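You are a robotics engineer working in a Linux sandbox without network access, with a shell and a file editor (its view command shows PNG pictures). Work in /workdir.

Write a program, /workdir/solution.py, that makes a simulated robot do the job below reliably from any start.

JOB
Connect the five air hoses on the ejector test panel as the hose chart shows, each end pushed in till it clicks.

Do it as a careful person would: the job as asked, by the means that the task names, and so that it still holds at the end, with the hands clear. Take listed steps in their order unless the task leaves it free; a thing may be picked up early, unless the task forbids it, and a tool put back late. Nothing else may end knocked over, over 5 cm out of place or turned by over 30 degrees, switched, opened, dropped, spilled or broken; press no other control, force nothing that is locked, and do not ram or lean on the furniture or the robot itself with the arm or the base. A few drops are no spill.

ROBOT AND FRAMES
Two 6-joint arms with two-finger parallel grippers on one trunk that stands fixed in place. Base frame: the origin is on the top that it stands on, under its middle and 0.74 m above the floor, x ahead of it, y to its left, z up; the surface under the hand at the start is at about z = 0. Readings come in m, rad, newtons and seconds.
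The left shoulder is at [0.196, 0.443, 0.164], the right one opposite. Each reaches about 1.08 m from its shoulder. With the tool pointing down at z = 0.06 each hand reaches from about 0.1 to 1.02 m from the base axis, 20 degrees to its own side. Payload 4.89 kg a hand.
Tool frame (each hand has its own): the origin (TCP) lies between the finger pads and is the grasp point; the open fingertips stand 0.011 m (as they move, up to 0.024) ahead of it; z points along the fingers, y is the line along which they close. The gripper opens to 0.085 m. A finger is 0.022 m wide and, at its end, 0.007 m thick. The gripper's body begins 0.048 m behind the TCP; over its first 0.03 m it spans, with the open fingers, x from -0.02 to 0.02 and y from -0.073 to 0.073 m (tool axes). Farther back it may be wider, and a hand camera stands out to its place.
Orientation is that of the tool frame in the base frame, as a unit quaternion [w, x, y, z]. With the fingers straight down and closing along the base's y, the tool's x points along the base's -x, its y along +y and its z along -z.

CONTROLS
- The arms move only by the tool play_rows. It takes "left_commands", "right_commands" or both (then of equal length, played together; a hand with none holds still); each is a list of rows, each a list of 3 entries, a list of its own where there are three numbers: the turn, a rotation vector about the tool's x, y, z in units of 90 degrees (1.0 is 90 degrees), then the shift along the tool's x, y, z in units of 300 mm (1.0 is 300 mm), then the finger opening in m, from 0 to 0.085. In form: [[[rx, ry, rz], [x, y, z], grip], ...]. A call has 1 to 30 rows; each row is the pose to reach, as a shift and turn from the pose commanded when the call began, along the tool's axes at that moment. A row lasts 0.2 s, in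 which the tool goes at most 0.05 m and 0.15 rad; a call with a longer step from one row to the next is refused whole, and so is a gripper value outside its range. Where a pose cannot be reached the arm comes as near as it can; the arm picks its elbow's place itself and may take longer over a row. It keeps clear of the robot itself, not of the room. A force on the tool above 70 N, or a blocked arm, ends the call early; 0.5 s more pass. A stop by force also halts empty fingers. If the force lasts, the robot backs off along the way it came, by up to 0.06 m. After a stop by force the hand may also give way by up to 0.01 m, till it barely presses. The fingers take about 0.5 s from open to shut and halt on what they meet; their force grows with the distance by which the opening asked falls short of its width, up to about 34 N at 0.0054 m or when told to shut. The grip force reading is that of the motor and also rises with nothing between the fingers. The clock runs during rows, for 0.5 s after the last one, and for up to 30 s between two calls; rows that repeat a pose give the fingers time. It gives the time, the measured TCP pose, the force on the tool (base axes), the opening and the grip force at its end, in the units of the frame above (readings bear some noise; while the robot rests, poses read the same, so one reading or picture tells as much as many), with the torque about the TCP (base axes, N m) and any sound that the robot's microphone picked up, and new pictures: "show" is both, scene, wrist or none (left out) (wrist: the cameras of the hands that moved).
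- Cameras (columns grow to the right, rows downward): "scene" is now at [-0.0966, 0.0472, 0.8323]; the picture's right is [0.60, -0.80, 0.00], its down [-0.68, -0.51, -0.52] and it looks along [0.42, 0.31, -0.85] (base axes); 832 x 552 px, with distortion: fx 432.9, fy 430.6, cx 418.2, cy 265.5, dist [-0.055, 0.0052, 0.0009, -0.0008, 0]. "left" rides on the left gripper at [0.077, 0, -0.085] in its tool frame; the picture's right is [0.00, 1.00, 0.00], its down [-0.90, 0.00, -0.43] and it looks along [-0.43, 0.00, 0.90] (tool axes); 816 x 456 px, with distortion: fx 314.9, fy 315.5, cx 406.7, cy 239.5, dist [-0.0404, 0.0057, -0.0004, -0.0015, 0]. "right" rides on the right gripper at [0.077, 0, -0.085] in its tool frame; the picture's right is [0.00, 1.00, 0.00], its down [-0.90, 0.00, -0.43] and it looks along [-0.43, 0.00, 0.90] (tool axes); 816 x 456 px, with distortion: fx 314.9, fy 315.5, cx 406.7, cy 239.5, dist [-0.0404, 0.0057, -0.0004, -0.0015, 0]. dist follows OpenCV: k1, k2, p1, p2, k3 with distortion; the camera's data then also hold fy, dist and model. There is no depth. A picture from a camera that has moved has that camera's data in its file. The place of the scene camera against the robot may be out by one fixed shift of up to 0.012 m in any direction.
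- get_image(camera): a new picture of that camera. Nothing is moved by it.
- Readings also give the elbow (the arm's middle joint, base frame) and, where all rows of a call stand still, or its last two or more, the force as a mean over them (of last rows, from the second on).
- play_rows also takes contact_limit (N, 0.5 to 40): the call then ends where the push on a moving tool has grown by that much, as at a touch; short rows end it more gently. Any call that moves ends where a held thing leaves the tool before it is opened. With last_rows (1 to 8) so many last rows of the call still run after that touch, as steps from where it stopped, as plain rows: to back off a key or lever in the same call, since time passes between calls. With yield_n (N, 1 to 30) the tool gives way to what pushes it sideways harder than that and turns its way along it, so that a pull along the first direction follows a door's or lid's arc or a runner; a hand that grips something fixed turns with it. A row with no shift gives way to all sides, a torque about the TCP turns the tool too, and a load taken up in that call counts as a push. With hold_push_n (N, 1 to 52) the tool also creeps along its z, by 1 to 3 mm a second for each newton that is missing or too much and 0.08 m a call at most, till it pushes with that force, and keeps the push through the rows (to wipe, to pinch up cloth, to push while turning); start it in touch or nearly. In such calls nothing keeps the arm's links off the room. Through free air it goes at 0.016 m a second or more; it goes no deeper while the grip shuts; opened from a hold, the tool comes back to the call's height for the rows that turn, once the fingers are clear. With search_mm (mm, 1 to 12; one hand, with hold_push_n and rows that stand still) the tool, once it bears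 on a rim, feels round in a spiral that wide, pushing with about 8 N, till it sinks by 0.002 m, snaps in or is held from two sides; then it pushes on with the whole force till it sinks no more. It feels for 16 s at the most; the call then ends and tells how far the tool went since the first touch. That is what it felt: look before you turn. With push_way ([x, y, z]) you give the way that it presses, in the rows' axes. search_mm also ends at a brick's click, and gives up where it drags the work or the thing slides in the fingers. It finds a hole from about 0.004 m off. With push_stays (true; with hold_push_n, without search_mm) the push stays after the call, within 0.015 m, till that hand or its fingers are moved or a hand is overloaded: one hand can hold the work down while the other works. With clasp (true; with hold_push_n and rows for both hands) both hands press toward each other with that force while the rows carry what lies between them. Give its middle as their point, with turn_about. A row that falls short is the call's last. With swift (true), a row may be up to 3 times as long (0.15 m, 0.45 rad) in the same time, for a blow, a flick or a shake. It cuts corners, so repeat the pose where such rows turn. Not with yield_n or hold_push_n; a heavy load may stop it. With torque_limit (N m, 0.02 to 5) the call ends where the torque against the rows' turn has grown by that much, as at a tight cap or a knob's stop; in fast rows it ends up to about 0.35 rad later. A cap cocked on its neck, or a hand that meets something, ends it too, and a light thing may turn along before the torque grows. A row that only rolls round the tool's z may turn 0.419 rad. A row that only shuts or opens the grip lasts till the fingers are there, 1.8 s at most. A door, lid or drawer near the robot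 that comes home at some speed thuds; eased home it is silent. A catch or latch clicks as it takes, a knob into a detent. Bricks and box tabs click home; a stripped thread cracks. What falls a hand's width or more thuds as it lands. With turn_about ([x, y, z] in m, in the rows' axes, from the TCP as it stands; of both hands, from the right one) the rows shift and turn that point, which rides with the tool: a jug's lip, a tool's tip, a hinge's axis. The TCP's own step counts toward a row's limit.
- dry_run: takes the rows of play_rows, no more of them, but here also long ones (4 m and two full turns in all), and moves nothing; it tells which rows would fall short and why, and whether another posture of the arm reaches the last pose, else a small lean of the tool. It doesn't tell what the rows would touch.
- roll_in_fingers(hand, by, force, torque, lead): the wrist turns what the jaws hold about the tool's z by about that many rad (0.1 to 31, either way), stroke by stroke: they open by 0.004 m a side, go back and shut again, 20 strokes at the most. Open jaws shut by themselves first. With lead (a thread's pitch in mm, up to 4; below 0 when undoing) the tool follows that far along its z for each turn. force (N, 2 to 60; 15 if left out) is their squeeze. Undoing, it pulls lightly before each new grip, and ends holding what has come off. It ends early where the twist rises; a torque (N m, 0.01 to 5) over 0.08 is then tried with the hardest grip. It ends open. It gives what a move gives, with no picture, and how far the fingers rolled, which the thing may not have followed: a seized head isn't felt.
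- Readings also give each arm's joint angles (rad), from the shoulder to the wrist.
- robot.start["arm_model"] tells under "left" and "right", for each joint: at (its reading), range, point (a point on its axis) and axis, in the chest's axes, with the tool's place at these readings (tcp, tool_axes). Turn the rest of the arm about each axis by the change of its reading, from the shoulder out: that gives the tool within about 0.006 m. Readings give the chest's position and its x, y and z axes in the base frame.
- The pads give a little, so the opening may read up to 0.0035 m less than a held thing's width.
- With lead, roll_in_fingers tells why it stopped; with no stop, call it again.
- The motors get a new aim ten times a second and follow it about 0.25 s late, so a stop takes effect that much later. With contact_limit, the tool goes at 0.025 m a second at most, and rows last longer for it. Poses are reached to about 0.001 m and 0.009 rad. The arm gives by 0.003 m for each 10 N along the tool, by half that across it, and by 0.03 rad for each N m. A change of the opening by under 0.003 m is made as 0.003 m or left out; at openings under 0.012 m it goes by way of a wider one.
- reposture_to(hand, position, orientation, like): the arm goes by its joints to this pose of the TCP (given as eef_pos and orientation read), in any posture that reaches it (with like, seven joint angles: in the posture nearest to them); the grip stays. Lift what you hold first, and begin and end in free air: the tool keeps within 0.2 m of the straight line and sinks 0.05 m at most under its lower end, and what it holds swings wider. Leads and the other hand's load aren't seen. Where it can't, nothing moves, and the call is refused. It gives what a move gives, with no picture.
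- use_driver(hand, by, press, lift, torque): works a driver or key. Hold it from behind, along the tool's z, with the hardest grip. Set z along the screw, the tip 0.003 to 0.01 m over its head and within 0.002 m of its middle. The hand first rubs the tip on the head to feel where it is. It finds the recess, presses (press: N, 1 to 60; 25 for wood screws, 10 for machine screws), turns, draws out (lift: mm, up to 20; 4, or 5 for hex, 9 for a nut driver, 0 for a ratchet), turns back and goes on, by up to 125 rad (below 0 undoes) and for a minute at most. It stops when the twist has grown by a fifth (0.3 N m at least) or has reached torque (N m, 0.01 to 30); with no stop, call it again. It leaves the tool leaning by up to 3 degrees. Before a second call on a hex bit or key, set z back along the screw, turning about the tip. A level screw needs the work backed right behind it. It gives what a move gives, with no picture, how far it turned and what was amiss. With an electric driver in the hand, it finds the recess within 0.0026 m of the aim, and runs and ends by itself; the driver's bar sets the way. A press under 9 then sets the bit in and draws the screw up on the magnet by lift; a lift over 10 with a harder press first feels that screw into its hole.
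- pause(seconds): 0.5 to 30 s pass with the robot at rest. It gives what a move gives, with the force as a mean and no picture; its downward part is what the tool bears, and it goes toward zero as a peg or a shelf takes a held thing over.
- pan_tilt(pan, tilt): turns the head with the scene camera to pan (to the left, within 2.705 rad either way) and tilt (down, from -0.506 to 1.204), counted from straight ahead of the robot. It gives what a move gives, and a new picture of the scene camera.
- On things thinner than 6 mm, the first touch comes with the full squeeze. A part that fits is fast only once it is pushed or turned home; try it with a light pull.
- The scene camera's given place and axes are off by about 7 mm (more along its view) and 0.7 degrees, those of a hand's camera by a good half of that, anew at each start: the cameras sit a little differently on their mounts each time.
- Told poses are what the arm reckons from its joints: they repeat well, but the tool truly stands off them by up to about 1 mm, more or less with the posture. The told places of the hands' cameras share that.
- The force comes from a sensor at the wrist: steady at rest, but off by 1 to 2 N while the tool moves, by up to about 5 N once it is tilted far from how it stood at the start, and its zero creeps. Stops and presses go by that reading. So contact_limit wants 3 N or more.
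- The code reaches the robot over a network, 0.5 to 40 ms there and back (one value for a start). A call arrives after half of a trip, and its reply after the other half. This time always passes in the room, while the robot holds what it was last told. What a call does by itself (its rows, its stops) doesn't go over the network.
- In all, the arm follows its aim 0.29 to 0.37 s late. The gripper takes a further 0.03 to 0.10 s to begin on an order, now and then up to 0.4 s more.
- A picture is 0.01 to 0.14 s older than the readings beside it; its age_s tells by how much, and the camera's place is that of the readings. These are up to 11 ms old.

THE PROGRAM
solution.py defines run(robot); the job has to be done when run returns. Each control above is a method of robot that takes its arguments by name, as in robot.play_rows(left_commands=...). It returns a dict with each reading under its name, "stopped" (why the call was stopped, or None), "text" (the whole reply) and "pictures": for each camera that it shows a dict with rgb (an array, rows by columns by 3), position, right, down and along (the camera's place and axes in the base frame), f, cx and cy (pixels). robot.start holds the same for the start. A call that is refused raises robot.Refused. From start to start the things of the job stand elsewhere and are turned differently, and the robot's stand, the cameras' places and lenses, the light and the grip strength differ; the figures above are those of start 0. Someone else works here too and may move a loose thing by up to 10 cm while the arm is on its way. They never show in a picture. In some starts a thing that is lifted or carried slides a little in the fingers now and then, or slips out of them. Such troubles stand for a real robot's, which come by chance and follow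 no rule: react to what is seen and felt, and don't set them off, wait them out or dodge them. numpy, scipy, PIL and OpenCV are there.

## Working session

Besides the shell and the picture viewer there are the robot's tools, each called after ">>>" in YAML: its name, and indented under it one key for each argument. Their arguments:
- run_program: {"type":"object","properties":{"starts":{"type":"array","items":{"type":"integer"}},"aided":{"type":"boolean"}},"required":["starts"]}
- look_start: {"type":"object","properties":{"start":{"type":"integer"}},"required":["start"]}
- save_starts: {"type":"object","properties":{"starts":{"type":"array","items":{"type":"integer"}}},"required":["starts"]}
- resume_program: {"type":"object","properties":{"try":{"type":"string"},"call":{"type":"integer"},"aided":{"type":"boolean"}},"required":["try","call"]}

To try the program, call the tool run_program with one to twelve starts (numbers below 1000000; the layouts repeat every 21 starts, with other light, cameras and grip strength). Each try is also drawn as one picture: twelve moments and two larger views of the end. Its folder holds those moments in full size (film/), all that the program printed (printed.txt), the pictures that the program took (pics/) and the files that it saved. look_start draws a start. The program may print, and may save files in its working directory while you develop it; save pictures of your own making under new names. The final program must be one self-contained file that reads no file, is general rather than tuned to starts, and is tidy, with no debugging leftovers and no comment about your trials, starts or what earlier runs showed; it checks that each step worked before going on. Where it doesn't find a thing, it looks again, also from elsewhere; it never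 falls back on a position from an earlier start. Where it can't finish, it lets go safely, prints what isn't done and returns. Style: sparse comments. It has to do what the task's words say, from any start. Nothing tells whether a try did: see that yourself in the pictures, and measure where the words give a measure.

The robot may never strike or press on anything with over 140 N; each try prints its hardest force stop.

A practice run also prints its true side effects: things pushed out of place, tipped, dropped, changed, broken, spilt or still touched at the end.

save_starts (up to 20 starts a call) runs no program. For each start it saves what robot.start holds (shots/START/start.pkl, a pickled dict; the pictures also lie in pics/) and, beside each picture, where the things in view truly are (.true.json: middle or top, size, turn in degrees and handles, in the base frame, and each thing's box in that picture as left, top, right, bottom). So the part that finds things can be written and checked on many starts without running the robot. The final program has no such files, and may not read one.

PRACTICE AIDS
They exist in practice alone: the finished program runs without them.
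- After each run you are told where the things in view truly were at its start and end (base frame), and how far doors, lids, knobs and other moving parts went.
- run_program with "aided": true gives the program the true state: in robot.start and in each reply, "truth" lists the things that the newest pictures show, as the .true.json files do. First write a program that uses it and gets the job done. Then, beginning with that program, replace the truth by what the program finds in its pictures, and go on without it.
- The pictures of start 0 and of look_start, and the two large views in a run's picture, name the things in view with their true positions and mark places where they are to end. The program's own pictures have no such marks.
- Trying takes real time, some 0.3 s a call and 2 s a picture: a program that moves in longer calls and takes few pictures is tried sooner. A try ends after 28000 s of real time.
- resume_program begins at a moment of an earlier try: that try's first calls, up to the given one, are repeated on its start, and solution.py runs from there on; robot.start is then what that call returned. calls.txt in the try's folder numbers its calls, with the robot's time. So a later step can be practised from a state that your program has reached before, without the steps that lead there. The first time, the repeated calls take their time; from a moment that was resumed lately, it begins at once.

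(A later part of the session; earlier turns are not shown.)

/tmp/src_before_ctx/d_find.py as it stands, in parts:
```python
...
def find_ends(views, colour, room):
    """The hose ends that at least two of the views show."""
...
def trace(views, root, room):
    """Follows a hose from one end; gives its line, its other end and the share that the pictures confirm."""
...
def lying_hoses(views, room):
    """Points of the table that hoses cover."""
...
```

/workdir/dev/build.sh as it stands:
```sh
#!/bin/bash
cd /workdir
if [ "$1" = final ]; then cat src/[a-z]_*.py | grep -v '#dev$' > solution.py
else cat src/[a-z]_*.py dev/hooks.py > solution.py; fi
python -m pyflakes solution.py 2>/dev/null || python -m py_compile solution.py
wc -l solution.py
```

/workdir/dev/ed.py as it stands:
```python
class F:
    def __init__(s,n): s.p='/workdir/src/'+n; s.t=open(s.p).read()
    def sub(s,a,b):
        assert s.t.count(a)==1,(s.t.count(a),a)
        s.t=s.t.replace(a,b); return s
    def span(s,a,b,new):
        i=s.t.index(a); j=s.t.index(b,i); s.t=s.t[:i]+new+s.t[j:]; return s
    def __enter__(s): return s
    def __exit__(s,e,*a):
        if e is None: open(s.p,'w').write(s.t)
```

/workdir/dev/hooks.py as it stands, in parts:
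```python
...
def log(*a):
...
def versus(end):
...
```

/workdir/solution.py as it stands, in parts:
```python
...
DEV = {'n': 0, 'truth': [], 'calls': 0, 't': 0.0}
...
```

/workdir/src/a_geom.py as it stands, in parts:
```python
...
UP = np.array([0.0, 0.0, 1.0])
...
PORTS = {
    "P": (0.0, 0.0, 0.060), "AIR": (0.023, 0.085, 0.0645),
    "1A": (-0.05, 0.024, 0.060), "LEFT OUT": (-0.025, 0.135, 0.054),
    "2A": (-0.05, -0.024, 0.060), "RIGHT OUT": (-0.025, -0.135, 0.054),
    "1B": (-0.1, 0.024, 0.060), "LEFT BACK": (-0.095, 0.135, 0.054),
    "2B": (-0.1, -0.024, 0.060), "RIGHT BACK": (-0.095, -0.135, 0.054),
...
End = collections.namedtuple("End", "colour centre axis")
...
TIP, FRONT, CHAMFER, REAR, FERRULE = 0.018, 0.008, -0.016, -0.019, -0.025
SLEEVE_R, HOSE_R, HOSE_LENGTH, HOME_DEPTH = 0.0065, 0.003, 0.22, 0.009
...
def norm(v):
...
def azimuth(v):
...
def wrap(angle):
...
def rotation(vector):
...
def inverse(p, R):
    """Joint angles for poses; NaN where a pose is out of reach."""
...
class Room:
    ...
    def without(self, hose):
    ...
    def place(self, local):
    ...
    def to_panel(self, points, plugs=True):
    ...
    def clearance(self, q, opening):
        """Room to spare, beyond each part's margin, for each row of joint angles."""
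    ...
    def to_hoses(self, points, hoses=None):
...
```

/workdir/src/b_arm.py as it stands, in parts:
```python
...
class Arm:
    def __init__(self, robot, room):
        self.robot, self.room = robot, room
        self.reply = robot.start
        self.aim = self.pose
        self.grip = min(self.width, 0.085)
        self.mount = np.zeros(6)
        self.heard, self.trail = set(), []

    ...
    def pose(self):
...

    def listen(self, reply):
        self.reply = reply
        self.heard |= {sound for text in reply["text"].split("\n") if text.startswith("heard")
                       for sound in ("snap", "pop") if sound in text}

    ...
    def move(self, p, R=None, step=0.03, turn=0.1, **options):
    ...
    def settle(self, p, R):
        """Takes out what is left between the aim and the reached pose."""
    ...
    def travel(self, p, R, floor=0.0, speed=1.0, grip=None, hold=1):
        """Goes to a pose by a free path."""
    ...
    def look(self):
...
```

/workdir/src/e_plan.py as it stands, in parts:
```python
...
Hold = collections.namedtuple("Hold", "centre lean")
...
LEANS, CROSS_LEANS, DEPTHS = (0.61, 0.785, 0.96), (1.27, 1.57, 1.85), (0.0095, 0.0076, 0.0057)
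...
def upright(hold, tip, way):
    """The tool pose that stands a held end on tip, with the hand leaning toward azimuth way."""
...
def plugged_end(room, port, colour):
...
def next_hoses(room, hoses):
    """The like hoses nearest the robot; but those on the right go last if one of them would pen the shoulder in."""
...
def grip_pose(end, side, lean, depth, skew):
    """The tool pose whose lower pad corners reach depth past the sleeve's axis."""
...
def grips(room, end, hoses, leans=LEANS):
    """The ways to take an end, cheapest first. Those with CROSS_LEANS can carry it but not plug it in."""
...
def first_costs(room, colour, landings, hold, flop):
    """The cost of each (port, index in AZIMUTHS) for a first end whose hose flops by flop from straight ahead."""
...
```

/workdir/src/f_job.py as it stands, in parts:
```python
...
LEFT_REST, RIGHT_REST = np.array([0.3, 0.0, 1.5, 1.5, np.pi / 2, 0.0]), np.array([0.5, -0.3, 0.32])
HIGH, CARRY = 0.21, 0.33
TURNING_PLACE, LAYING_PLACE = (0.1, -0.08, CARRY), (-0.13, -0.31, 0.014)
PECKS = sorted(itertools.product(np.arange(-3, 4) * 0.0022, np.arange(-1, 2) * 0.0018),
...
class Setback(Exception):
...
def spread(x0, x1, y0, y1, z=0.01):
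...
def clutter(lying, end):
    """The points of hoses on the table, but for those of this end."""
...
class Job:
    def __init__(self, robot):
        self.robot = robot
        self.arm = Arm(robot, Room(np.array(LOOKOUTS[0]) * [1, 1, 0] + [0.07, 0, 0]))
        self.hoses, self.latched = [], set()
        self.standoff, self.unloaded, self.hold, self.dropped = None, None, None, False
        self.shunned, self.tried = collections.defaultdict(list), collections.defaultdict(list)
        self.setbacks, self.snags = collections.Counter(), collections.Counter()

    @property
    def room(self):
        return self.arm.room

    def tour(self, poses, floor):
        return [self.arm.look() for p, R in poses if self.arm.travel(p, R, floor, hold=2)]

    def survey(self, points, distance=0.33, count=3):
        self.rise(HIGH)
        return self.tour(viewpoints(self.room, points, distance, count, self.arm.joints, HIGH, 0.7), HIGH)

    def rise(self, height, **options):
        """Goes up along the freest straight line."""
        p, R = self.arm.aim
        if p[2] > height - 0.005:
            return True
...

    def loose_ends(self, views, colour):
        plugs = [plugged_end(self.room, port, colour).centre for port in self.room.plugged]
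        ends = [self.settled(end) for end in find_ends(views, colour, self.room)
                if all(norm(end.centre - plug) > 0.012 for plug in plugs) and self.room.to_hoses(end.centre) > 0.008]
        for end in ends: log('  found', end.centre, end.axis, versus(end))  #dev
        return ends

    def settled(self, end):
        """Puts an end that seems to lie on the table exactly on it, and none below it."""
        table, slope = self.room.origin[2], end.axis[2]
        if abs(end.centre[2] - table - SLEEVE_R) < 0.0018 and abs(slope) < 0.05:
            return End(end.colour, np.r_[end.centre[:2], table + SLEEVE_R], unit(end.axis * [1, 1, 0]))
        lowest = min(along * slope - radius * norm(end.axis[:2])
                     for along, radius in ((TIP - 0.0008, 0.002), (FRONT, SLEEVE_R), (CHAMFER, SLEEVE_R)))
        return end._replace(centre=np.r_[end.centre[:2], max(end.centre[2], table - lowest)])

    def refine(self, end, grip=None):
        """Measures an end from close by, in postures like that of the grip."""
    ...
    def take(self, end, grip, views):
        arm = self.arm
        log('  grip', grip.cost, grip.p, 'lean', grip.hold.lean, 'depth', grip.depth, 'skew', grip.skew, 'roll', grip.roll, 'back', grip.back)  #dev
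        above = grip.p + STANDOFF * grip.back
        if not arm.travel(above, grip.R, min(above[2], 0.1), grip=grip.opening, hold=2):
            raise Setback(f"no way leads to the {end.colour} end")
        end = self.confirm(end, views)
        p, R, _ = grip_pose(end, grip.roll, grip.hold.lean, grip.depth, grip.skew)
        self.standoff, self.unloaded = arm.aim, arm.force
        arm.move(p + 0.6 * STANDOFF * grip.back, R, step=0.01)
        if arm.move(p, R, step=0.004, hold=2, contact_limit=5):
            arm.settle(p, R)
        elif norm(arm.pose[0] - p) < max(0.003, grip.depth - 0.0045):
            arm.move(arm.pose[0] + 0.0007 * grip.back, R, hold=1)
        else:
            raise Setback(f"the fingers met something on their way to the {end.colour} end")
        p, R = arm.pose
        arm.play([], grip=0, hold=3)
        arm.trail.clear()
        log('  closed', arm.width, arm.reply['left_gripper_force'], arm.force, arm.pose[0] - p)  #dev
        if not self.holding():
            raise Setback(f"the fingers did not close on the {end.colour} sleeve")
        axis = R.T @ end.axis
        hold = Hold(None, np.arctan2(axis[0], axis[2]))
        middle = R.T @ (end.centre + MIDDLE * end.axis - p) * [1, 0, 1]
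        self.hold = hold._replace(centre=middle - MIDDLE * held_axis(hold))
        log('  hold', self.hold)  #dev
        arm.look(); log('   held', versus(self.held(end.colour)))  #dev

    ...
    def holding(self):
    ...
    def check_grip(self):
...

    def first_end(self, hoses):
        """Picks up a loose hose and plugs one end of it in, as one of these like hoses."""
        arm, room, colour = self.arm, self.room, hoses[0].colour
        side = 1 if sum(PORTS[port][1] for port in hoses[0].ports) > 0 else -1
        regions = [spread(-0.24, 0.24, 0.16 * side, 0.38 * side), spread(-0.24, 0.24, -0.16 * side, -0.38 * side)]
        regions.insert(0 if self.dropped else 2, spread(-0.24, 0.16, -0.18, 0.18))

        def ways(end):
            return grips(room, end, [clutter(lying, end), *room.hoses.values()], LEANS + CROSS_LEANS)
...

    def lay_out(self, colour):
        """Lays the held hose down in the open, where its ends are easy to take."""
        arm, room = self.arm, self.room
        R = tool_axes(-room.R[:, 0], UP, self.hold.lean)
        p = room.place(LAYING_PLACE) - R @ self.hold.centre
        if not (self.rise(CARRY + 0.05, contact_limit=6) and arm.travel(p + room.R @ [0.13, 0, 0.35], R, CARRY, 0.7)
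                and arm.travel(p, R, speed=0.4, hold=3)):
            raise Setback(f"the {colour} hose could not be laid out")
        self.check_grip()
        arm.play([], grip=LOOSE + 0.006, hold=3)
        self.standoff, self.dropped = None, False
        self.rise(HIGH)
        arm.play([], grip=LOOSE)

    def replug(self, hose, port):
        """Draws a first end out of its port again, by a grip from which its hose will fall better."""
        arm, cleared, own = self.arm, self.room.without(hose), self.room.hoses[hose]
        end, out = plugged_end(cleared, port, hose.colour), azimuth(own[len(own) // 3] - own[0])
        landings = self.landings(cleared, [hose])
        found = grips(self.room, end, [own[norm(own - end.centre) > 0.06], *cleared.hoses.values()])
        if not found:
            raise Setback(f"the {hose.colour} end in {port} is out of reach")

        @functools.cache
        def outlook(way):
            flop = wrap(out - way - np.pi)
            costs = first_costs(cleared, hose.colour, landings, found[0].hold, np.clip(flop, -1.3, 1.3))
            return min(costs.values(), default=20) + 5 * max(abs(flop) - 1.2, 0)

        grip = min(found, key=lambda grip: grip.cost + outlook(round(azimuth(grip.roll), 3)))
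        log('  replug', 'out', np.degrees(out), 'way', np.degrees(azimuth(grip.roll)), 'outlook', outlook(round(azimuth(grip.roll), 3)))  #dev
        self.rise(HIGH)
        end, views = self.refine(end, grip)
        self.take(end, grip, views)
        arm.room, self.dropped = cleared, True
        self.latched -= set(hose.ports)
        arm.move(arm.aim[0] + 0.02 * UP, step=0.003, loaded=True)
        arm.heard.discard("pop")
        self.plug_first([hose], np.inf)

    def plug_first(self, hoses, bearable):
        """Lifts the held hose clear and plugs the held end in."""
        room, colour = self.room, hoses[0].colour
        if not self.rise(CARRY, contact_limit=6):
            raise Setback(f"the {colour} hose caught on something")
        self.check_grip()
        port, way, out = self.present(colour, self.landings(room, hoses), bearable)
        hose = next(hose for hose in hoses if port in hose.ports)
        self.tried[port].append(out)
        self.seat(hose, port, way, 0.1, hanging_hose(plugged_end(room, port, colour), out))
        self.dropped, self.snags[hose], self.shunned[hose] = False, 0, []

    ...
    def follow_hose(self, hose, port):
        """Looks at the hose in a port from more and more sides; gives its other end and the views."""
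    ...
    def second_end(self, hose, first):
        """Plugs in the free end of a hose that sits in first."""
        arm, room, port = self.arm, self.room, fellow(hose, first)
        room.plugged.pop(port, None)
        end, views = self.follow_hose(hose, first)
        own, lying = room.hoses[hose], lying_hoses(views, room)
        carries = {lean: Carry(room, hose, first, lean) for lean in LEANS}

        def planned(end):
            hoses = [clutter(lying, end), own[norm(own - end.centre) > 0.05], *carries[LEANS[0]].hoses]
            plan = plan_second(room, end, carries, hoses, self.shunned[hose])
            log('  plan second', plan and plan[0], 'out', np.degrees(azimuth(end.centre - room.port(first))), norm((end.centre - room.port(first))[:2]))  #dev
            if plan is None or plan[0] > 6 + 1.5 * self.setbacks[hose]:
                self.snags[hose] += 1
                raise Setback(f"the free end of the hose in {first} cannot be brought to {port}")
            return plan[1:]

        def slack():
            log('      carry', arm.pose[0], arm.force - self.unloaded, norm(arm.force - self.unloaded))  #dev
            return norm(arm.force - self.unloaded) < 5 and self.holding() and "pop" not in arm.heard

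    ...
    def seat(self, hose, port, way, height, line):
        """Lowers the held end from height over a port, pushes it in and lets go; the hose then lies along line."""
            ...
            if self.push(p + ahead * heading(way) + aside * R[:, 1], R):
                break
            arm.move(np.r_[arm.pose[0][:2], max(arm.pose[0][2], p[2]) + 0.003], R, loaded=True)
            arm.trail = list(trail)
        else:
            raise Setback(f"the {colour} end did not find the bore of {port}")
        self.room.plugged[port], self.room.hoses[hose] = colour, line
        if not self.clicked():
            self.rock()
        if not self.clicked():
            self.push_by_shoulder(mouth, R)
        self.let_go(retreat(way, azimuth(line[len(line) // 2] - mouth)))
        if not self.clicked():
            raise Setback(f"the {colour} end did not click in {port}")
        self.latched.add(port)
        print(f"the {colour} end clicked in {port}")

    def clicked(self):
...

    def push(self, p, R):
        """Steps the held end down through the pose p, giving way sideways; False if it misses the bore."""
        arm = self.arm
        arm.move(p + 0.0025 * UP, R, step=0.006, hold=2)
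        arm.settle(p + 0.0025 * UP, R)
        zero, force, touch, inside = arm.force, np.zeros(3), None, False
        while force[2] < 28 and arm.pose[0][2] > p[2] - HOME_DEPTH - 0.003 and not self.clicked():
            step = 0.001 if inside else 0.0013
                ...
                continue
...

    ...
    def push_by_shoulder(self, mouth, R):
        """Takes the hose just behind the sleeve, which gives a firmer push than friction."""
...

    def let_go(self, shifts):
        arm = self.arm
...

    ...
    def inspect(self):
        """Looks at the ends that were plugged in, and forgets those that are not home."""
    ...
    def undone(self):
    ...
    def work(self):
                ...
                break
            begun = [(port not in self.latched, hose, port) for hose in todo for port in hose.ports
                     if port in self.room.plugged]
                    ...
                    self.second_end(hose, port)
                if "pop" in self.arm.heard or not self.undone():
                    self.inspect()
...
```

View /workdir/dev/m1.png

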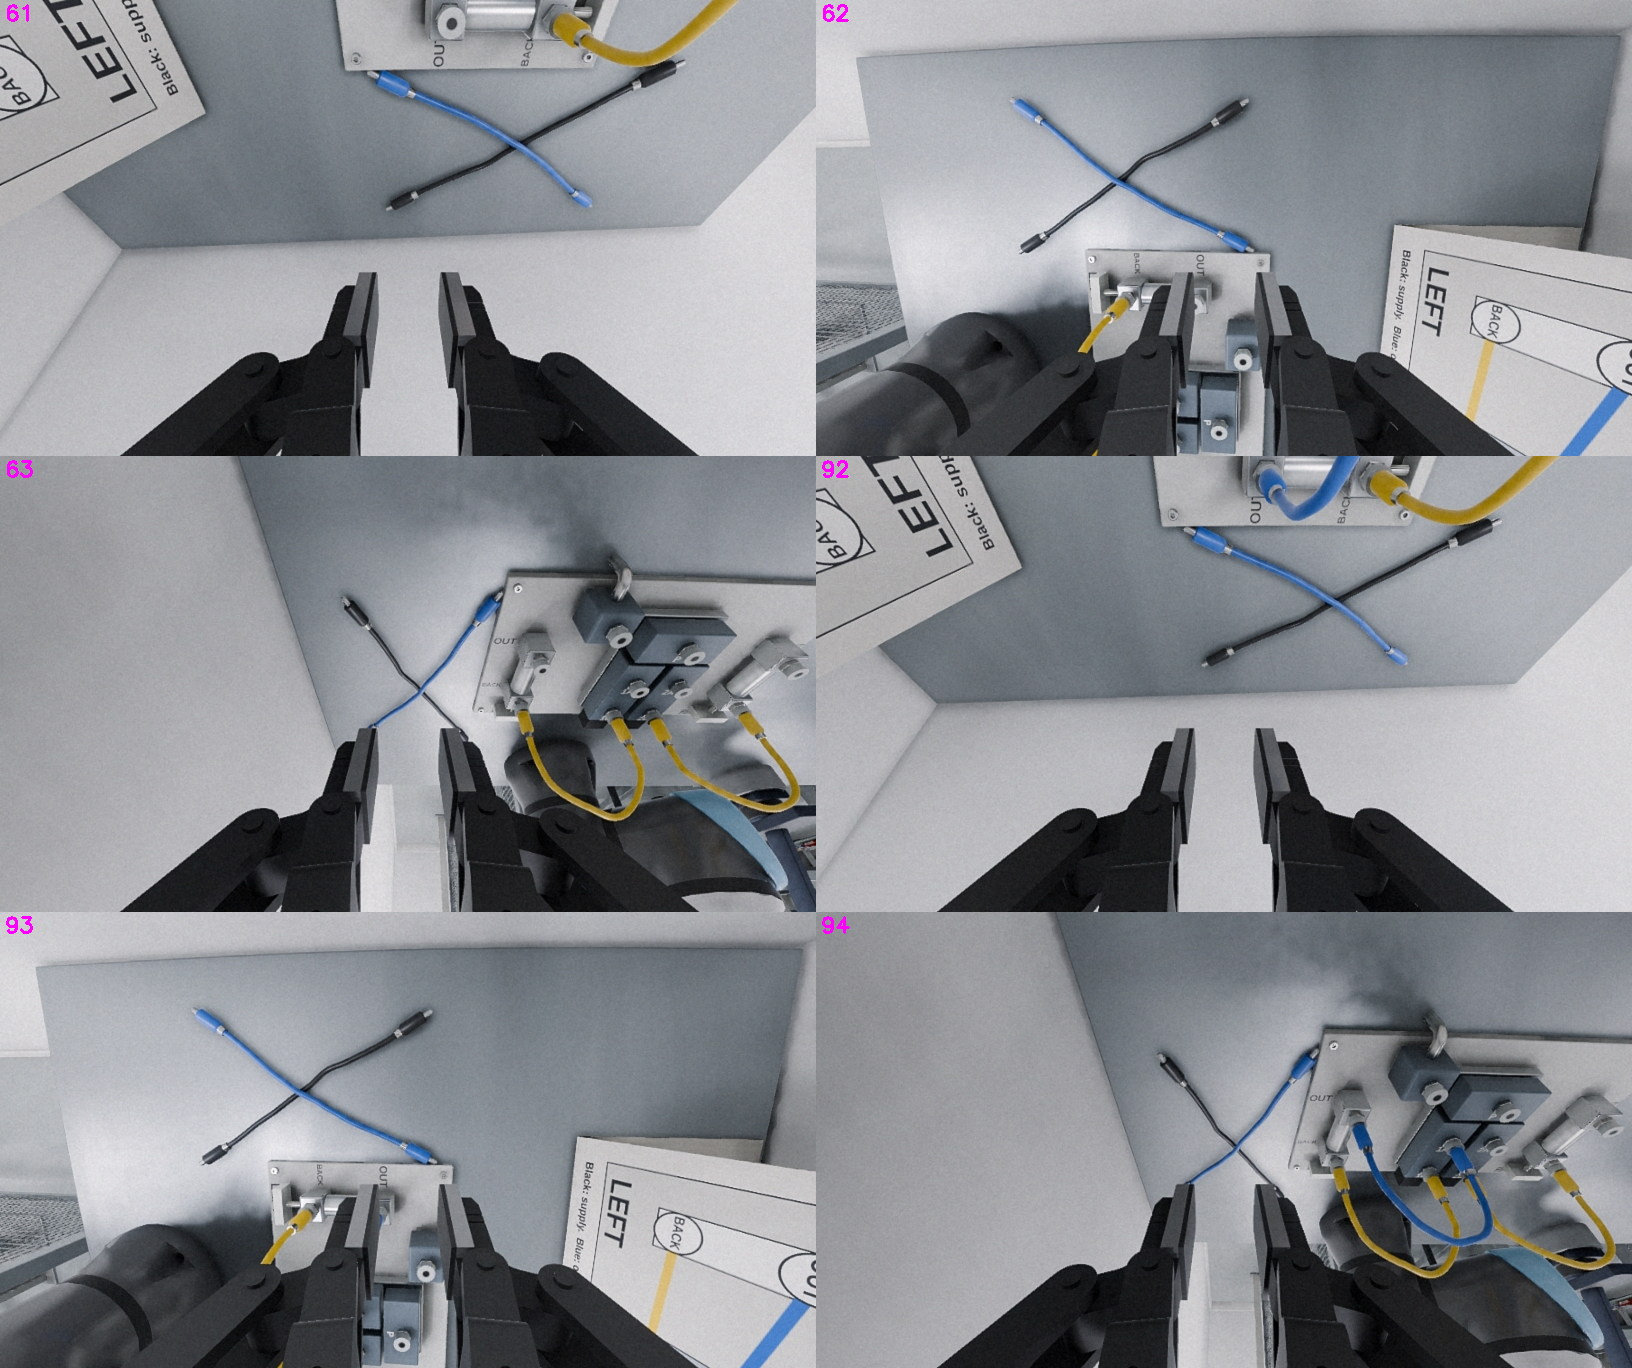

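```bash
cd /workdir; for d in runs/026_* runs/029_* runs/031_* runs/037_*; do echo -n "${d:5}: "; grep -E "plan second|SETBACK|  flop" $d/log.txt | awk '/plan second/{printf "%.1f ", $6} /SETBACK/{printf "[%s] ", substr($7" "$8" "$9,1,14)} /flop/{last=$NF; printf "f%.1f ", $NF}'; echo; done | cut -c1-330
```

```text
026_start10: f0.8 f0.7 0.5 0.5 f0.9 f1.2 1.0 1.1 f1.9 f1.9 0.8 0.8 f3.2 f3.2 2.3 3.6 f1.5 f1.5 1.5 1.5 
026_start11: f1.2 f1.2 8.6 [end of the] f1.8 f3.3 1.1 1.1 f2.7 f2.7 1.6 2.3 f0.7 f0.7 0.5 0.5 f1.2 f1.2 0.6 0.6 f1.5 f0.9 f0.9 0.7 0.7 
026_start15: f1.2 f1.2 1.6 1.5 f4.3 f3.3 5.7 6.3 [end of the] f0.9 f0.9 0.4 0.5 f3.2 f3.5 2.5 2.4 [hose caught on] 2.9 2.8 f2.1 f1.9 1.8 1.8 f2.6 f2.6 5.8 13.6 [end of the] f3.3 f3.2 3.9 4.2 0.0 [end of the] f3.8 f3.8 3.7 3.7 
026_start20: f6.1 f5.3 [this end, the] f6.0 f5.2 1.1 1.2 f1.9 f1.9 1.2 1.2 f1.2 f1.2 0.4 0.4 f1.9 f1.9 2.8 2.8 f2.9 f2.9 5.5 12.6 [end of the] f3.6 f3.7 4.4 4.6 1.6 1.6 
029_start13: f0.6 f0.9 f0.5 0.4 0.4 f1.2 f2.2 1.6 1.6 f1.1 f1.1 0.5 0.6 f1.4 f1.4 0.4 0.4 f6.5 f1.8 2.7 2.8 [met something ] 3.0 [end is not] f1.0 f1.0 0.6 0.5 
029_start14: f0.9 f0.6 f0.8 0.7 0.7 f1.1 f1.1 1.7 1.7 f1.4 f1.4 0.5 0.6 f2.4 f2.4 3.2 3.2 f3.5 f3.5 0.8 0.8 
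029_start16: f1.2 f1.2 0.6 0.6 f1.5 f1.5 1.5 1.4 f1.9 f1.9 0.9 1.0 f0.8 f1.0 0.7 0.8 f1.7 f1.6 1.6 1.7 
029_start17: f0.4 f0.7 f0.7 0.6 0.6 f0.9 f0.9 0.9 1.0 f3.1 f3.1 4.3 4.2 f2.4 f2.4 0.4 0.4 f1.7 f1.7 1.9 1.9 
029_start18: f1.1 f1.3 0.4 0.4 f1.0 f2.0 1.6 1.7 f1.4 f1.4 0.5 0.5 f2.5 f2.5 3.5 3.5 f1.6 f1.6 1.7 1.7 
029_start19: f0.4 f0.5 0.5 0.5 f2.8 f2.8 3.7 4.0 f1.8 f1.3 0.8 0.8 f1.0 f1.9 0.5 0.6 [hose was found] [end is out] [end is out] f3.2 f3.2 2.7 2.8 
031_start105: f0.5 f0.5 [end did not] f1.4 f1.3 0.7 0.7 f1.5 f1.5 1.3 1.2 f0.8 f0.8 0.5 0.4 f2.2 f2.2 1.9 2.0 f1.7 f1.7 1.7 1.7 
031_start106: f0.5 f1.0 f1.2 0.6 0.6 f1.5 f1.5 1.0 1.0 f0.7 f0.7 0.7 0.7 [end is out] [end is out] [end is out] [end is out] [end is out] [end is out] [end is out] [end is out] 
031_start107: f0.6 f0.6 f1.5 f1.4 0.8 0.9 f1.2 f1.2 2.0 1.9 f0.7 f0.7 0.6 0.6 f1.4 f1.3 0.4 0.4 f1.9 f1.8 2.6 2.5 
031_start108: f0.9 f1.1 f1.3 0.7 0.6 [met something ] f0.8 f0.8 0.6 0.7 f0.7 f0.7 0.4 0.4 f2.3 f2.3 3.0 3.0 f1.3 f1.1 0.6 0.6 
031_start109: f0.8 f1.0 0.4 0.4 f1.0 f1.0 1.0 1.0 f0.6 f0.6 0.5 0.5 f1.8 f1.8 0.5 0.5 f1.7 f1.8 0.5 0.5 
031_start110: f0.6 f0.6 0.5 0.5 f2.9 f3.0 4.0 4.0 f0.7 f0.7 0.5 0.5 f3.3 f3.4 4.6 5.0 f1.6 f1.6 0.6 0.6 
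031_start120: f1.2 f1.2 1.4 1.4 f8.8 f10.0 [this end, the] f0.9 f0.9 0.0 [end of the] f1.6 f1.6 0.3 0.3 f2.7 f2.3 0.5 0.5 f2.5 f2.7 14.0 [end of the] f3.5 f3.6 2.8 2.8 f4.3 f4.3 6.2 [end of the] f5.0 f4.8 4.8 4.9 
031_start125: f6.2 f6.2 5.6 5.3 [hose caught on] 7.3 7.6 [end of the] f5.7 f5.7 0.0 [end of the] f6.7 f6.7 0.0 [end of the] f7.2 f7.3 [in 1B could] [in 1B could] f6.2 f6.2 [in 1B could] [in 1B could] 
037_start111: f0.7 f0.9 1.0 1.0 f1.9 f1.8 1.1 0.9 f0.7 f0.7 0.4 0.4 f2.3 f2.3 3.0 2.9 f1.7 f1.6 1.9 1.9 
037_start112: f0.5 f0.5 f0.8 f0.7 0.6 0.5 f0.8 f0.8 0.9 0.9 f2.7 f2.7 3.9 3.9 [hose caught on] 4.6 4.6 f2.0 f2.5 0.5 0.5 f3.2 f2.1 0.7 0.7 
037_start113: f1.2 f1.2 0.7 0.6 f2.4 f2.9 2.6 2.5 [end has moved] 2.5 2.4 f0.7 f0.7 0.4 0.5 f2.3 f2.3 2.9 2.9 f0.8 f2.4 f2.4 [end did not] [hose caught on] [hose was found] [hose was found] [hose was found] [hose was found] [hose was found] 
```

```bash
cd /workdir/dev; cat > /tmp/e1.py <<'E'
from ed import F
with F('b_arm.py') as f:
    f.sub("self.heard, self.trail = set(), []", "self.heard, self.trail, self.idle = set(), [], []")
    f.sub('''    def listen(self, reply):''', '''    @property
    def load(self):
        """The force, less the part that readings with an idle hand put down to its orientation."""
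        terms = np.array([np.r_[R.ravel(), 1] for R, _ in self.idle])
        gains = np.linalg.solve(terms.T @ terms + 0.05 * np.eye(10), terms.T @ [force for _, force in self.idle])
        return self.force - np.r_[self.pose[1].ravel(), 1] @ gains

    def listen(self, reply):''')
with F('f_job.py') as f:
    f.sub('''        return [self.arm.look() for p, R in poses if self.arm.travel(p, R, floor, hold=2)]
''', '''        arm, views = self.arm, []
        for p, R in poses:
            if arm.travel(p, R, floor, hold=2):
                arm.idle.append((arm.pose[1], arm.force))
                views.append(arm.look())
        return views
''')
    f.span('''    def loose_ends(self, views, colour):''', '''    def settled(''', '''    def loose_ends(self, views, colour):
        room = self.room
        plugs = [plugged_end(room, port, colour).centre for port in room.plugged]

        def loose(end):
            return all(norm(end.centre - plug) > 0.012 for plug in plugs) and room.to_hoses(end.centre) > 0.008

        ends = [self.settled(end) for end in find_ends(views, colour, room) if loose(end)]
        for end in list(ends) if len(ends) % 2 else ():
            _, other, share = trace(views, end, room)
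            log('  partner', share, other.centre, other.axis, versus(other))  #dev
            if share > 0.85 and loose(other) and all(norm(other.centre - known.centre) > 0.03 for known in ends):
                ends.append(self.settled(other, 3))
        for end in ends: log('  found', end.centre, end.axis, versus(end))  #dev
        return ends

''')
    f.sub("    def settled(self, end):", "    def settled(self, end, doubt=1):")
    f.sub("< 0.0018 and abs(slope) < 0.05:", "< 0.0018 * doubt and abs(slope) < 0.05 * doubt ** 2:")
    f.sub("self.standoff, self.unloaded = arm.aim, arm.force", "self.standoff, self.unloaded = arm.aim, arm.load")
    f.span('''    def first_end(self, hoses):''', '''    def lay_out(''', '''    def choose_end(self, colour, side):
        """Searches the table, that side first, for the end that is best to take; gives it, a grip and what lies by."""
        room, options = self.room, []
        bands = [(0.16 * side, 0.38 * side), (-0.16 * side, -0.38 * side)]
        bands.insert(0 if self.dropped else 2, (-0.18, 0.18))
        for (x0, x1, distance), band in itertools.product(SEARCHES, bands):
            views = self.survey(room.place(spread(x0, x1, *band)), distance)
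            lying = lying_hoses(views, room) if len(views) > 1 else None
            for end in self.loose_ends(views, colour) if len(views) > 1 else ():
                hoses = [clutter(lying, end), *room.hoses.values()]
                tries = sum(norm(end.centre - place) < 0.02 for place in self.shunned[colour])
                options += [(grip.cost + 3 * tries + 20 * self.dropped * room.to_panel(end.centre), tries, end, grip, hoses)
                            for grip in grips(room, end, hoses, LEANS + CROSS_LEANS)[:1]]
            if any(tries < 2 for _, tries, *_ in options):
                break
        if not options:
            raise Setback(f"no {colour} hose was found within reach")
        return min(options, key=lambda option: option[0])[2:]

    def first_end(self, hoses):
        """Picks up a loose hose and plugs one end of it in, as one of these like hoses."""
        arm, colour = self.arm, hoses[0].colour
        end, grip, around = self.choose_end(colour, 1 if sum(PORTS[port][1] for port in hoses[0].ports) > 0 else -1)
        self.shunned[colour].append(end.centre)
        end, views = self.refine(end, grip)
        found = grips(self.room, end, around, LEANS + CROSS_LEANS)
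        if not found:
            raise Setback(f"the {colour} end is out of reach")
        self.take(end, found[0], views)
        arm.move(arm.aim[0] + 0.02 * UP, step=0.02)
        if found[0].hold.lean in LEANS:
            self.plug_first(hoses, 7 + 1.5 * self.setbacks[hoses[0]])
        else:
            self.lay_out(colour)

''')
    f.sub("TURNING_PLACE, LAYING_PLACE =", "SEARCHES = ((-0.24, 0.24, 0.33), (-0.32, 0.0, 0.25), (0.0, 0.3, 0.25))\nTURNING_PLACE, LAYING_PLACE =")
    f.span('''    def replug(self, hose, port):''', '''    def plug_first(''', '''    def draw_out(self, hose, port, extra_cost):
        """Takes the end that stands in a port, sets it upright and draws it out; gives the way that the hand leans."""
        arm, room, own = self.arm, self.room, self.room.hoses[hose]
        end = plugged_end(room, port, hose.colour)
        found = grips(room, end, [own[norm(own - end.centre) > 0.06], *room.without(hose).hoses.values()])
        if not found:
            raise Setback(f"the {hose.colour} end in {port} is out of reach")
        grip = min(found, key=lambda grip: grip.cost + extra_cost(grip)
                   + 1.5 * sum(grip.roll @ roll > 0.85 for roll in self.shunned[port]))
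        self.shunned[port].append(grip.roll)
        self.rise(HIGH)
        try:
            end, views = self.refine(end, grip)
        except Setback:
            self.inspect()
            raise
        self.take(end, grip, views)
        way, held = azimuth(arm.aim[1][:, 0]), self.held(hose.colour)
        for height in (held.centre[2] + TIP * held.axis[2] - room.port(port)[2], 0.012):
            arm.move(*upright(self.hold, room.port(port) + height * UP, way), step=0.002, turn=0.03, hold=2, loaded=True)
            log('    draw', height, arm.load - self.unloaded, arm.width, arm.heard)  #dev
        arm.heard.discard("pop")
        if not self.holding() or norm(arm.load - self.unloaded) > 5:
            self.let_go([0 * UP])
            raise Setback(f"the {hose.colour} end is stuck in {port}")
        del room.plugged[port]
        self.latched.discard(port)
        return way

    def reseat(self, hose, port):
        """Pushes in anew an end that stands in its port but has not clicked."""
        self.seat(hose, port, self.draw_out(hose, port, lambda grip: 0), 0.03, self.room.hoses[hose])

    def replug(self, hose, port):
        """Draws a first end out of its port again, by a grip from which its hose will fall better."""
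        cleared, own = self.room.without(hose), self.room.hoses[hose]
        out, landings = azimuth(own[len(own) // 3] - own[0]), self.landings(cleared, [hose])
        hold = Hold(grip_pose(End("", 0 * UP, -UP), [1.0, 0, 0], LEANS[0], DEPTHS[0], 0.0)[2], LEANS[0])

        @functools.cache
        def outlook(way):
            flop = wrap(out - way - np.pi)
            costs = first_costs(cleared, hose.colour, landings, hold, np.clip(flop, -1.3, 1.3))
            return min(costs.values(), default=20) + 5 * max(abs(flop) - 1.2, 0)

        self.draw_out(hose, port, lambda grip: outlook(round(azimuth(grip.roll), 3)))
        self.arm.room, self.dropped = cleared, True
        if self.setbacks[hose] % 4 == 3:
            self.lay_out(hose.colour)
            self.shunned[hose.colour].append(self.room.place(LAYING_PLACE))
        else:
            self.plug_first([hose], np.inf)

''')
    f.sub("plan[0] > 6 + 1.5 * self.setbacks[hose]", "plan[0] > 5.3 + 1.5 * self.setbacks[hose]")
    f.sub("arm.force - self.unloaded, norm(arm.force - self.unloaded))  #dev", "arm.load - self.unloaded, norm(arm.load - self.unloaded))  #dev")
    f.sub("return norm(arm.force - self.unloaded) < 5 and", "return norm(arm.load - self.unloaded) < 4 and")
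    f.sub('''        room.plugged.pop(port, None)
        end, views = self.follow_hose(hose, first)''', '''        end, views = self.follow_hose(hose, first)''')
    f.sub('''            self.rock()
        if not self.clicked():
            self.push_by_shoulder(mouth, R)
''', '''            self.rock(mouth)
''')
    f.span('''    def push(self, p, R):''', '''    def let_go(''', '''    def press(self, step):
        """One step down, giving way sideways; gives the force after it."""
        arm = self.arm
        arm.move(arm.aim[0] + 0.00017 * (arm.load - self.unloaded) * [1, 1, 0] - step * UP, hold=2, loaded=True)
        self.check_grip()
        return (arm.load - self.unloaded)[2]

    def push(self, p, R):
        """Presses the held end down through the pose p; False if it misses the bore."""
        arm = self.arm
        arm.move(p + 0.0025 * UP, R, step=0.006, hold=2)
        arm.settle(p + 0.0025 * UP, R)
        self.unloaded, force, touch, inside = arm.load, 0, None, False
        while force < FIRM and arm.pose[0][2] > p[2] - HOME_DEPTH - 0.002 and not self.clicked():
            force = self.press(0.001 if inside else 0.0013)
            moved = arm.pose[0] - p
            log('     push', 1000 * moved, arm.load - self.unloaded, arm.heard)  #dev
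            if inside or self.clicked():
                continue
            if norm(moved[:2]) > 0.0035 or (force < 5 and moved[2] < (touch[0] - 0.003 if touch else -0.006)):
                return False
            if touch is None and force > 2.5:
                touch = (moved[2], force)
            elif touch and force > max(8.5, touch[1] + 4):
                inside = touch[0] - moved[2] > 0.00012 * (force - touch[1])
                if not inside:
                    return False
        return inside or self.clicked()

    def rock(self, mouth):
        """Presses again with the hand leant to and fro, as the end may have turned in the fingers."""
        arm, leant = self.arm, 0.0
        for angle in (-0.08, 0.08, -0.16, 0.16, 0.0):
            (p, R), lowest = arm.pose, arm.pose[0][2] - 0.004
            turn = rotation((angle - leant) * R[:, 1])
            p, R = mouth + turn @ (p - mouth), turn @ arm.aim[1]
            if self.clicked() or self.room.clearance(inverse(p + 0.004 * UP, R), 0.014) < -0.004:
                continue
            arm.move(p - 0.002 * UP, R, turn=0.04, hold=2, loaded=True)
            leant, force = angle, 0
            while force < FIRM and arm.pose[0][2] > min(lowest, p[2] - 0.002) and not self.clicked():
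                force = self.press(0.001)
                log('     rock', angle, 1000 * (arm.pose[0] - p), arm.load - self.unloaded, arm.heard)  #dev

''')
    f.sub("HIGH, CARRY = 0.21, 0.33\n", "HIGH, CARRY, FIRM = 0.21, 0.33, 22.0\n")
    f.span('''            begun = [(port not in self.latched''', '''                if "pop" in self.arm.heard or not self.undone():''', '''            begun = [(port in self.latched, hose, port) for hose in todo for port in hose.ports
                     if port in self.room.plugged]
            latched, hose, port = min(begun) if begun else (None, next_hoses(self.room, todo)[0], None)
            log('STEP', hose, port, latched, self.snags[hose])  #dev
            try:
                if not begun:
                    self.first_end(next_hoses(self.room, todo))
                elif not latched:
                    self.reseat(hose, port)
                elif self.snags[hose] > 1:
                    self.replug(hose, port)
                else:
                    self.second_end(hose, port)
''')
E
python /tmp/e1.py; cd ..; dev/build.sh; grep -n "self.dropped\|self.snags\|self.shunned" src/f_job.py
```

```text
1849 solution.py
118:        self.standoff, self.unloaded, self.hold, self.dropped = None, None, None, False
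119:        self.shunned, self.tried = collections.defaultdict(list), collections.defaultdict(list)
120:        self.setbacks, self.snags = collections.Counter(), collections.Counter()
266:            self.dropped = True
274:        regions.insert(0 if self.dropped else 2, spread(-0.24, 0.16, -0.18, 0.18))
281:            return (grip.cost + 3 * sum(norm(end.centre - place) < 0.02 for place in self.shunned[colour])
282:                    + 20 * self.dropped * room.to_panel(end.centre))
293:        self.shunned[colour].append(end.centre)
315:        self.standoff, self.dropped = None, False
339:        arm.room, self.dropped = cleared, True
355:        self.dropped, self.snags[hose], self.shunned[hose] = False, 0, []
439:            plan = plan_second(room, end, carries, hoses, self.shunned[hose])
442:                self.snags[hose] += 1
452:        self.shunned[hose].append(grip.roll)
614:            log('STEP', hose, port, self.snags[hose])  #dev
618:                elif loose or self.snags[hose] > 1:
629:                self.snags[hose] += 1Traceback (most recent call last):
  File "/tmp/e1.py", line 1, in <module>
    from ed import F
ModuleNotFoundError: No module named 'ed'
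```

```bash
cd /workdir/dev; python - <<'E'
t=open('/tmp/e1.py').read()
t=t.replace("(p, R), lowest = arm.pose, arm.pose[0][2] - 0.004","p, R = arm.pose").replace("arm.pose[0][2] > min(lowest, p[2] - 0.002)","arm.pose[0][2] > p[2] - 0.002")
open('/tmp/e1.py','w').write(t)
E
PYTHONPATH=. python /tmp/e1.py; cd ..; dev/build.sh; grep -n "check_grip" src/f_job.py; sed -n '/def seat/,/def clicked/p' src/f_job.py
```

```text
1883 solution.py
279:    def check_grip(self):
327:        self.check_grip()
391:        self.check_grip()
411:        self.check_grip()
495:            self.check_grip()
508:            self.check_grip()
541:        self.check_grip()
    def seat(self, hose, port, way, height, line):
        """Lowers the held end from height over a port, pushes it in and lets go; the hose then lies along line."""
        arm, colour, views = self.arm, hose.colour, []
        for above in (height, 0.018):
            arm.move(*upright(self.hold, self.room.port(port) + above * UP, way), step=0.012, hold=2)
            self.check_grip()
            views.append(arm.look())
            log('   held', versus(self.held(colour)), true_flop(self, colour, way))  #dev
            self.hold = sight_hold(views[-1], self.hold, colour)
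        mouth = sight_port(views, self.room.port(port))
        self.mouth = mouth; log('  seat', port, 'way', np.degrees(way), 'mouth-port', 1000 * (mouth - self.room.port(port)))  #dev
        p, R = upright(self.hold, mouth, way)
        arm.heard.discard("snap")
        trail = list(arm.trail)
        for ahead, aside in PECKS:
            log('    peck', ahead, aside)  #dev
            if self.push(p + ahead * heading(way) + aside * R[:, 1], R):
                break
            arm.move(np.r_[arm.pose[0][:2], max(arm.pose[0][2], p[2]) + 0.003], R, loaded=True)
            arm.trail = list(trail)
        else:
            raise Setback(f"the {colour} end did not find the bore of {port}")
        self.room.plugged[port], self.room.hoses[hose] = colour, line
        if not self.clicked():
            self.rock(mouth)
        self.let_go(retreat(way, azimuth(line[len(line) // 2] - mouth)))
        if not self.clicked():
            raise Setback(f"the {colour} end did not click in {port}")
        self.latched.add(port)
        print(f"the {colour} end clicked in {port}")

    def clicked(self):
```

```bash
cd /workdir/dev; cat > /tmp/e2.py <<'E'
from ed import F
with F('f_job.py') as f:
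    f.sub('''        self.latched.discard(port)
        return way
''','''        self.latched.discard(port)
        self.dropped = True
        return way
''')
    f.sub("        self.arm.room, self.dropped = cleared, True\n","        self.arm.room = cleared\n")
    f.sub("self.dropped, self.snags[hose], self.shunned[hose] = False, 0, []","self.snags[hose], self.shunned[hose] = 0, []")
    f.sub("        self.room.plugged[port], self.room.hoses[hose] = colour, line\n","        self.room.plugged[port], self.room.hoses[hose], self.dropped = colour, line, False\n")
E
PYTHONPATH=. python /tmp/e2.py; cat > force1.py <<'E'

_pf, _seat, _rock, _second = Job.plug_first, Job.seat, Job.rock, Job.second_end
def pf(self, hoses, bearable):
    DEV['pf'] = DEV.get('pf', 0) + 1
    if DEV['pf'] in (1, 5): log('FORCED lay_out'); return self.lay_out(hoses[0].colour)
    return _pf(self, hoses, bearable)
def seat(self, *a):
    global FIRM
    DEV['seat'] = DEV.get('seat', 0) + 1
    DEV['weak'] = DEV['seat'] in (1, 3, 5)
    FIRM = 11.0 if DEV['weak'] else 22.0
    return _seat(self, *a)
def rock(self, mouth):
    global FIRM
    if DEV['seat'] == 5: FIRM = 22.0
    if DEV['seat'] != 1: _rock(self, mouth)
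def second(self, hose, first):
    DEV['sec'] = DEV.get('sec', 0) + 1
    if DEV['sec'] == 3:
        self.snags[hose] = 2; self.setbacks[hose] = 3; log('FORCED replug'); return
    return _second(self, hose, first)
Job.plug_first, Job.seat, Job.rock, Job.second_end = pf, seat, rock, second
E
cd ..; dev/build.sh; cat dev/force1.py >> solution.py
```

```text
1884 solution.py
```

>>> run_program:
  starts: [127]
  aided: true

```text
start 127: the program ran to its end; ended at 1208 s after 621 calls; force stops 0; side effects: none; picture: runs/042_start127/film.png
truly, at the start (base frame, m): black hose middle [0.263, 0.656, 0.005]; black hose end middle [0.151, 0.582, 0.007], turned 123.0 degrees; black hose end middle [0.379, 0.723, 0.008], turned 120.0 degrees; blue hose middle [0.267, 0.654, 0.007]; blue hose end middle [0.158, 0.731, 0.006], turned -126.0 degrees; blue hose end middle [0.386, 0.59, 0.006], turned -117.0 degrees; yellow hose middle [0.343, 0.68, 0.009]; yellow hose end middle [0.214, 0.716, 0.007], turned -110.0 degrees; yellow hose end middle [0.475, 0.655, 0.006], turned -101.0 degrees; blue hose middle [0.499, 0.121, 0.004]; blue hose end middle [0.365, 0.121, 0.006], turned -89.0 degrees; blue hose end middle [0.633, 0.129, 0.006], turned -88.0 degrees; yellow hose middle [0.29, 0.132, 0.004]; yellow hose end middle [0.165, 0.18, 0.007], turned -109.0 degrees; yellow hose end middle [0.417, 0.089, 0.007], turned -109.0 degrees; yellow cloth middle [0.344, -0.187, 0.021], its own corners [[0.382, -0.146, 0.055], [0.292, -0.112, 0.03], [0.294, -0.246, 0.005], [0.382, -0.28, 0.014]], 29% lying open
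truly, at the end (base frame, m): black hose end middle [0.378, 0.726, 0.007], turned 122.0 degrees; blue hose middle [0.375, 0.09, 0.005]; blue hose end middle [0.243, 0.087, 0.007], turned -102.0 degrees; blue hose end middle [0.509, 0.104, 0.007], turned -86.0 degrees; yellow hose middle [0.276, 0.484, 0.136]; yellow hose end middle [0.27, 0.427, 0.07], turned -13.0 degrees; blue hose middle [0.377, 0.087, 0.007]; blue hose end middle [0.244, 0.104, 0.007], turned -97.0 degrees; blue hose end middle [0.511, 0.082, 0.007], turned -92.0 degrees; yellow hose middle [0.277, 0.322, 0.137]; yellow hose end middle [0.274, 0.268, 0.064], turned -52.0 degrees; yellow hose end middle [0.271, 0.379, 0.069], turned -90.0 degrees; yellow cloth middle [0.344, -0.187, 0.021], its own corners [[0.382, -0.146, 0.055], [0.292, -0.112, 0.03], [0.294, -0.246, 0.005], [0.382, -0.28, 0.014]], 29% lying open; laundry tray middle [0.275, -0.255, 0.015], turned -90.0 degrees; hose chart middle [0.642, 0.402, 0.133], turned -90.0 degrees; blue cloth middle [0.219, -0.189, 0.02], its own corners [[0.287, -0.112, 0.009], [0.167, -0.113, 0.027], [0.14, -0.243, 0.03], [0.295, -0.252, 0.009]], 33% lying open
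the yellow end did not click in 1B
the yellow end clicked in 1B
the yellow end did not click in LEFT BACK
the yellow end clicked in LEFT BACK
the yellow end clicked in RIGHT BACK
the yellow end clicked in 2B
the blue end clicked in RIGHT OUT
the fingers met something on their way to the blue end
the fingers met something on their way to the blue end
the fingers met something on their way to the blue end
the fingers met something on their way to the blue end
the fingers met something on their way to the blue end
the blue end is not where it was seen
not done: the blue hose from 1A to LEFT OUT
not done: the blue hose from 2A to RIGHT OUT
not done: the black hose from P to AIR
```

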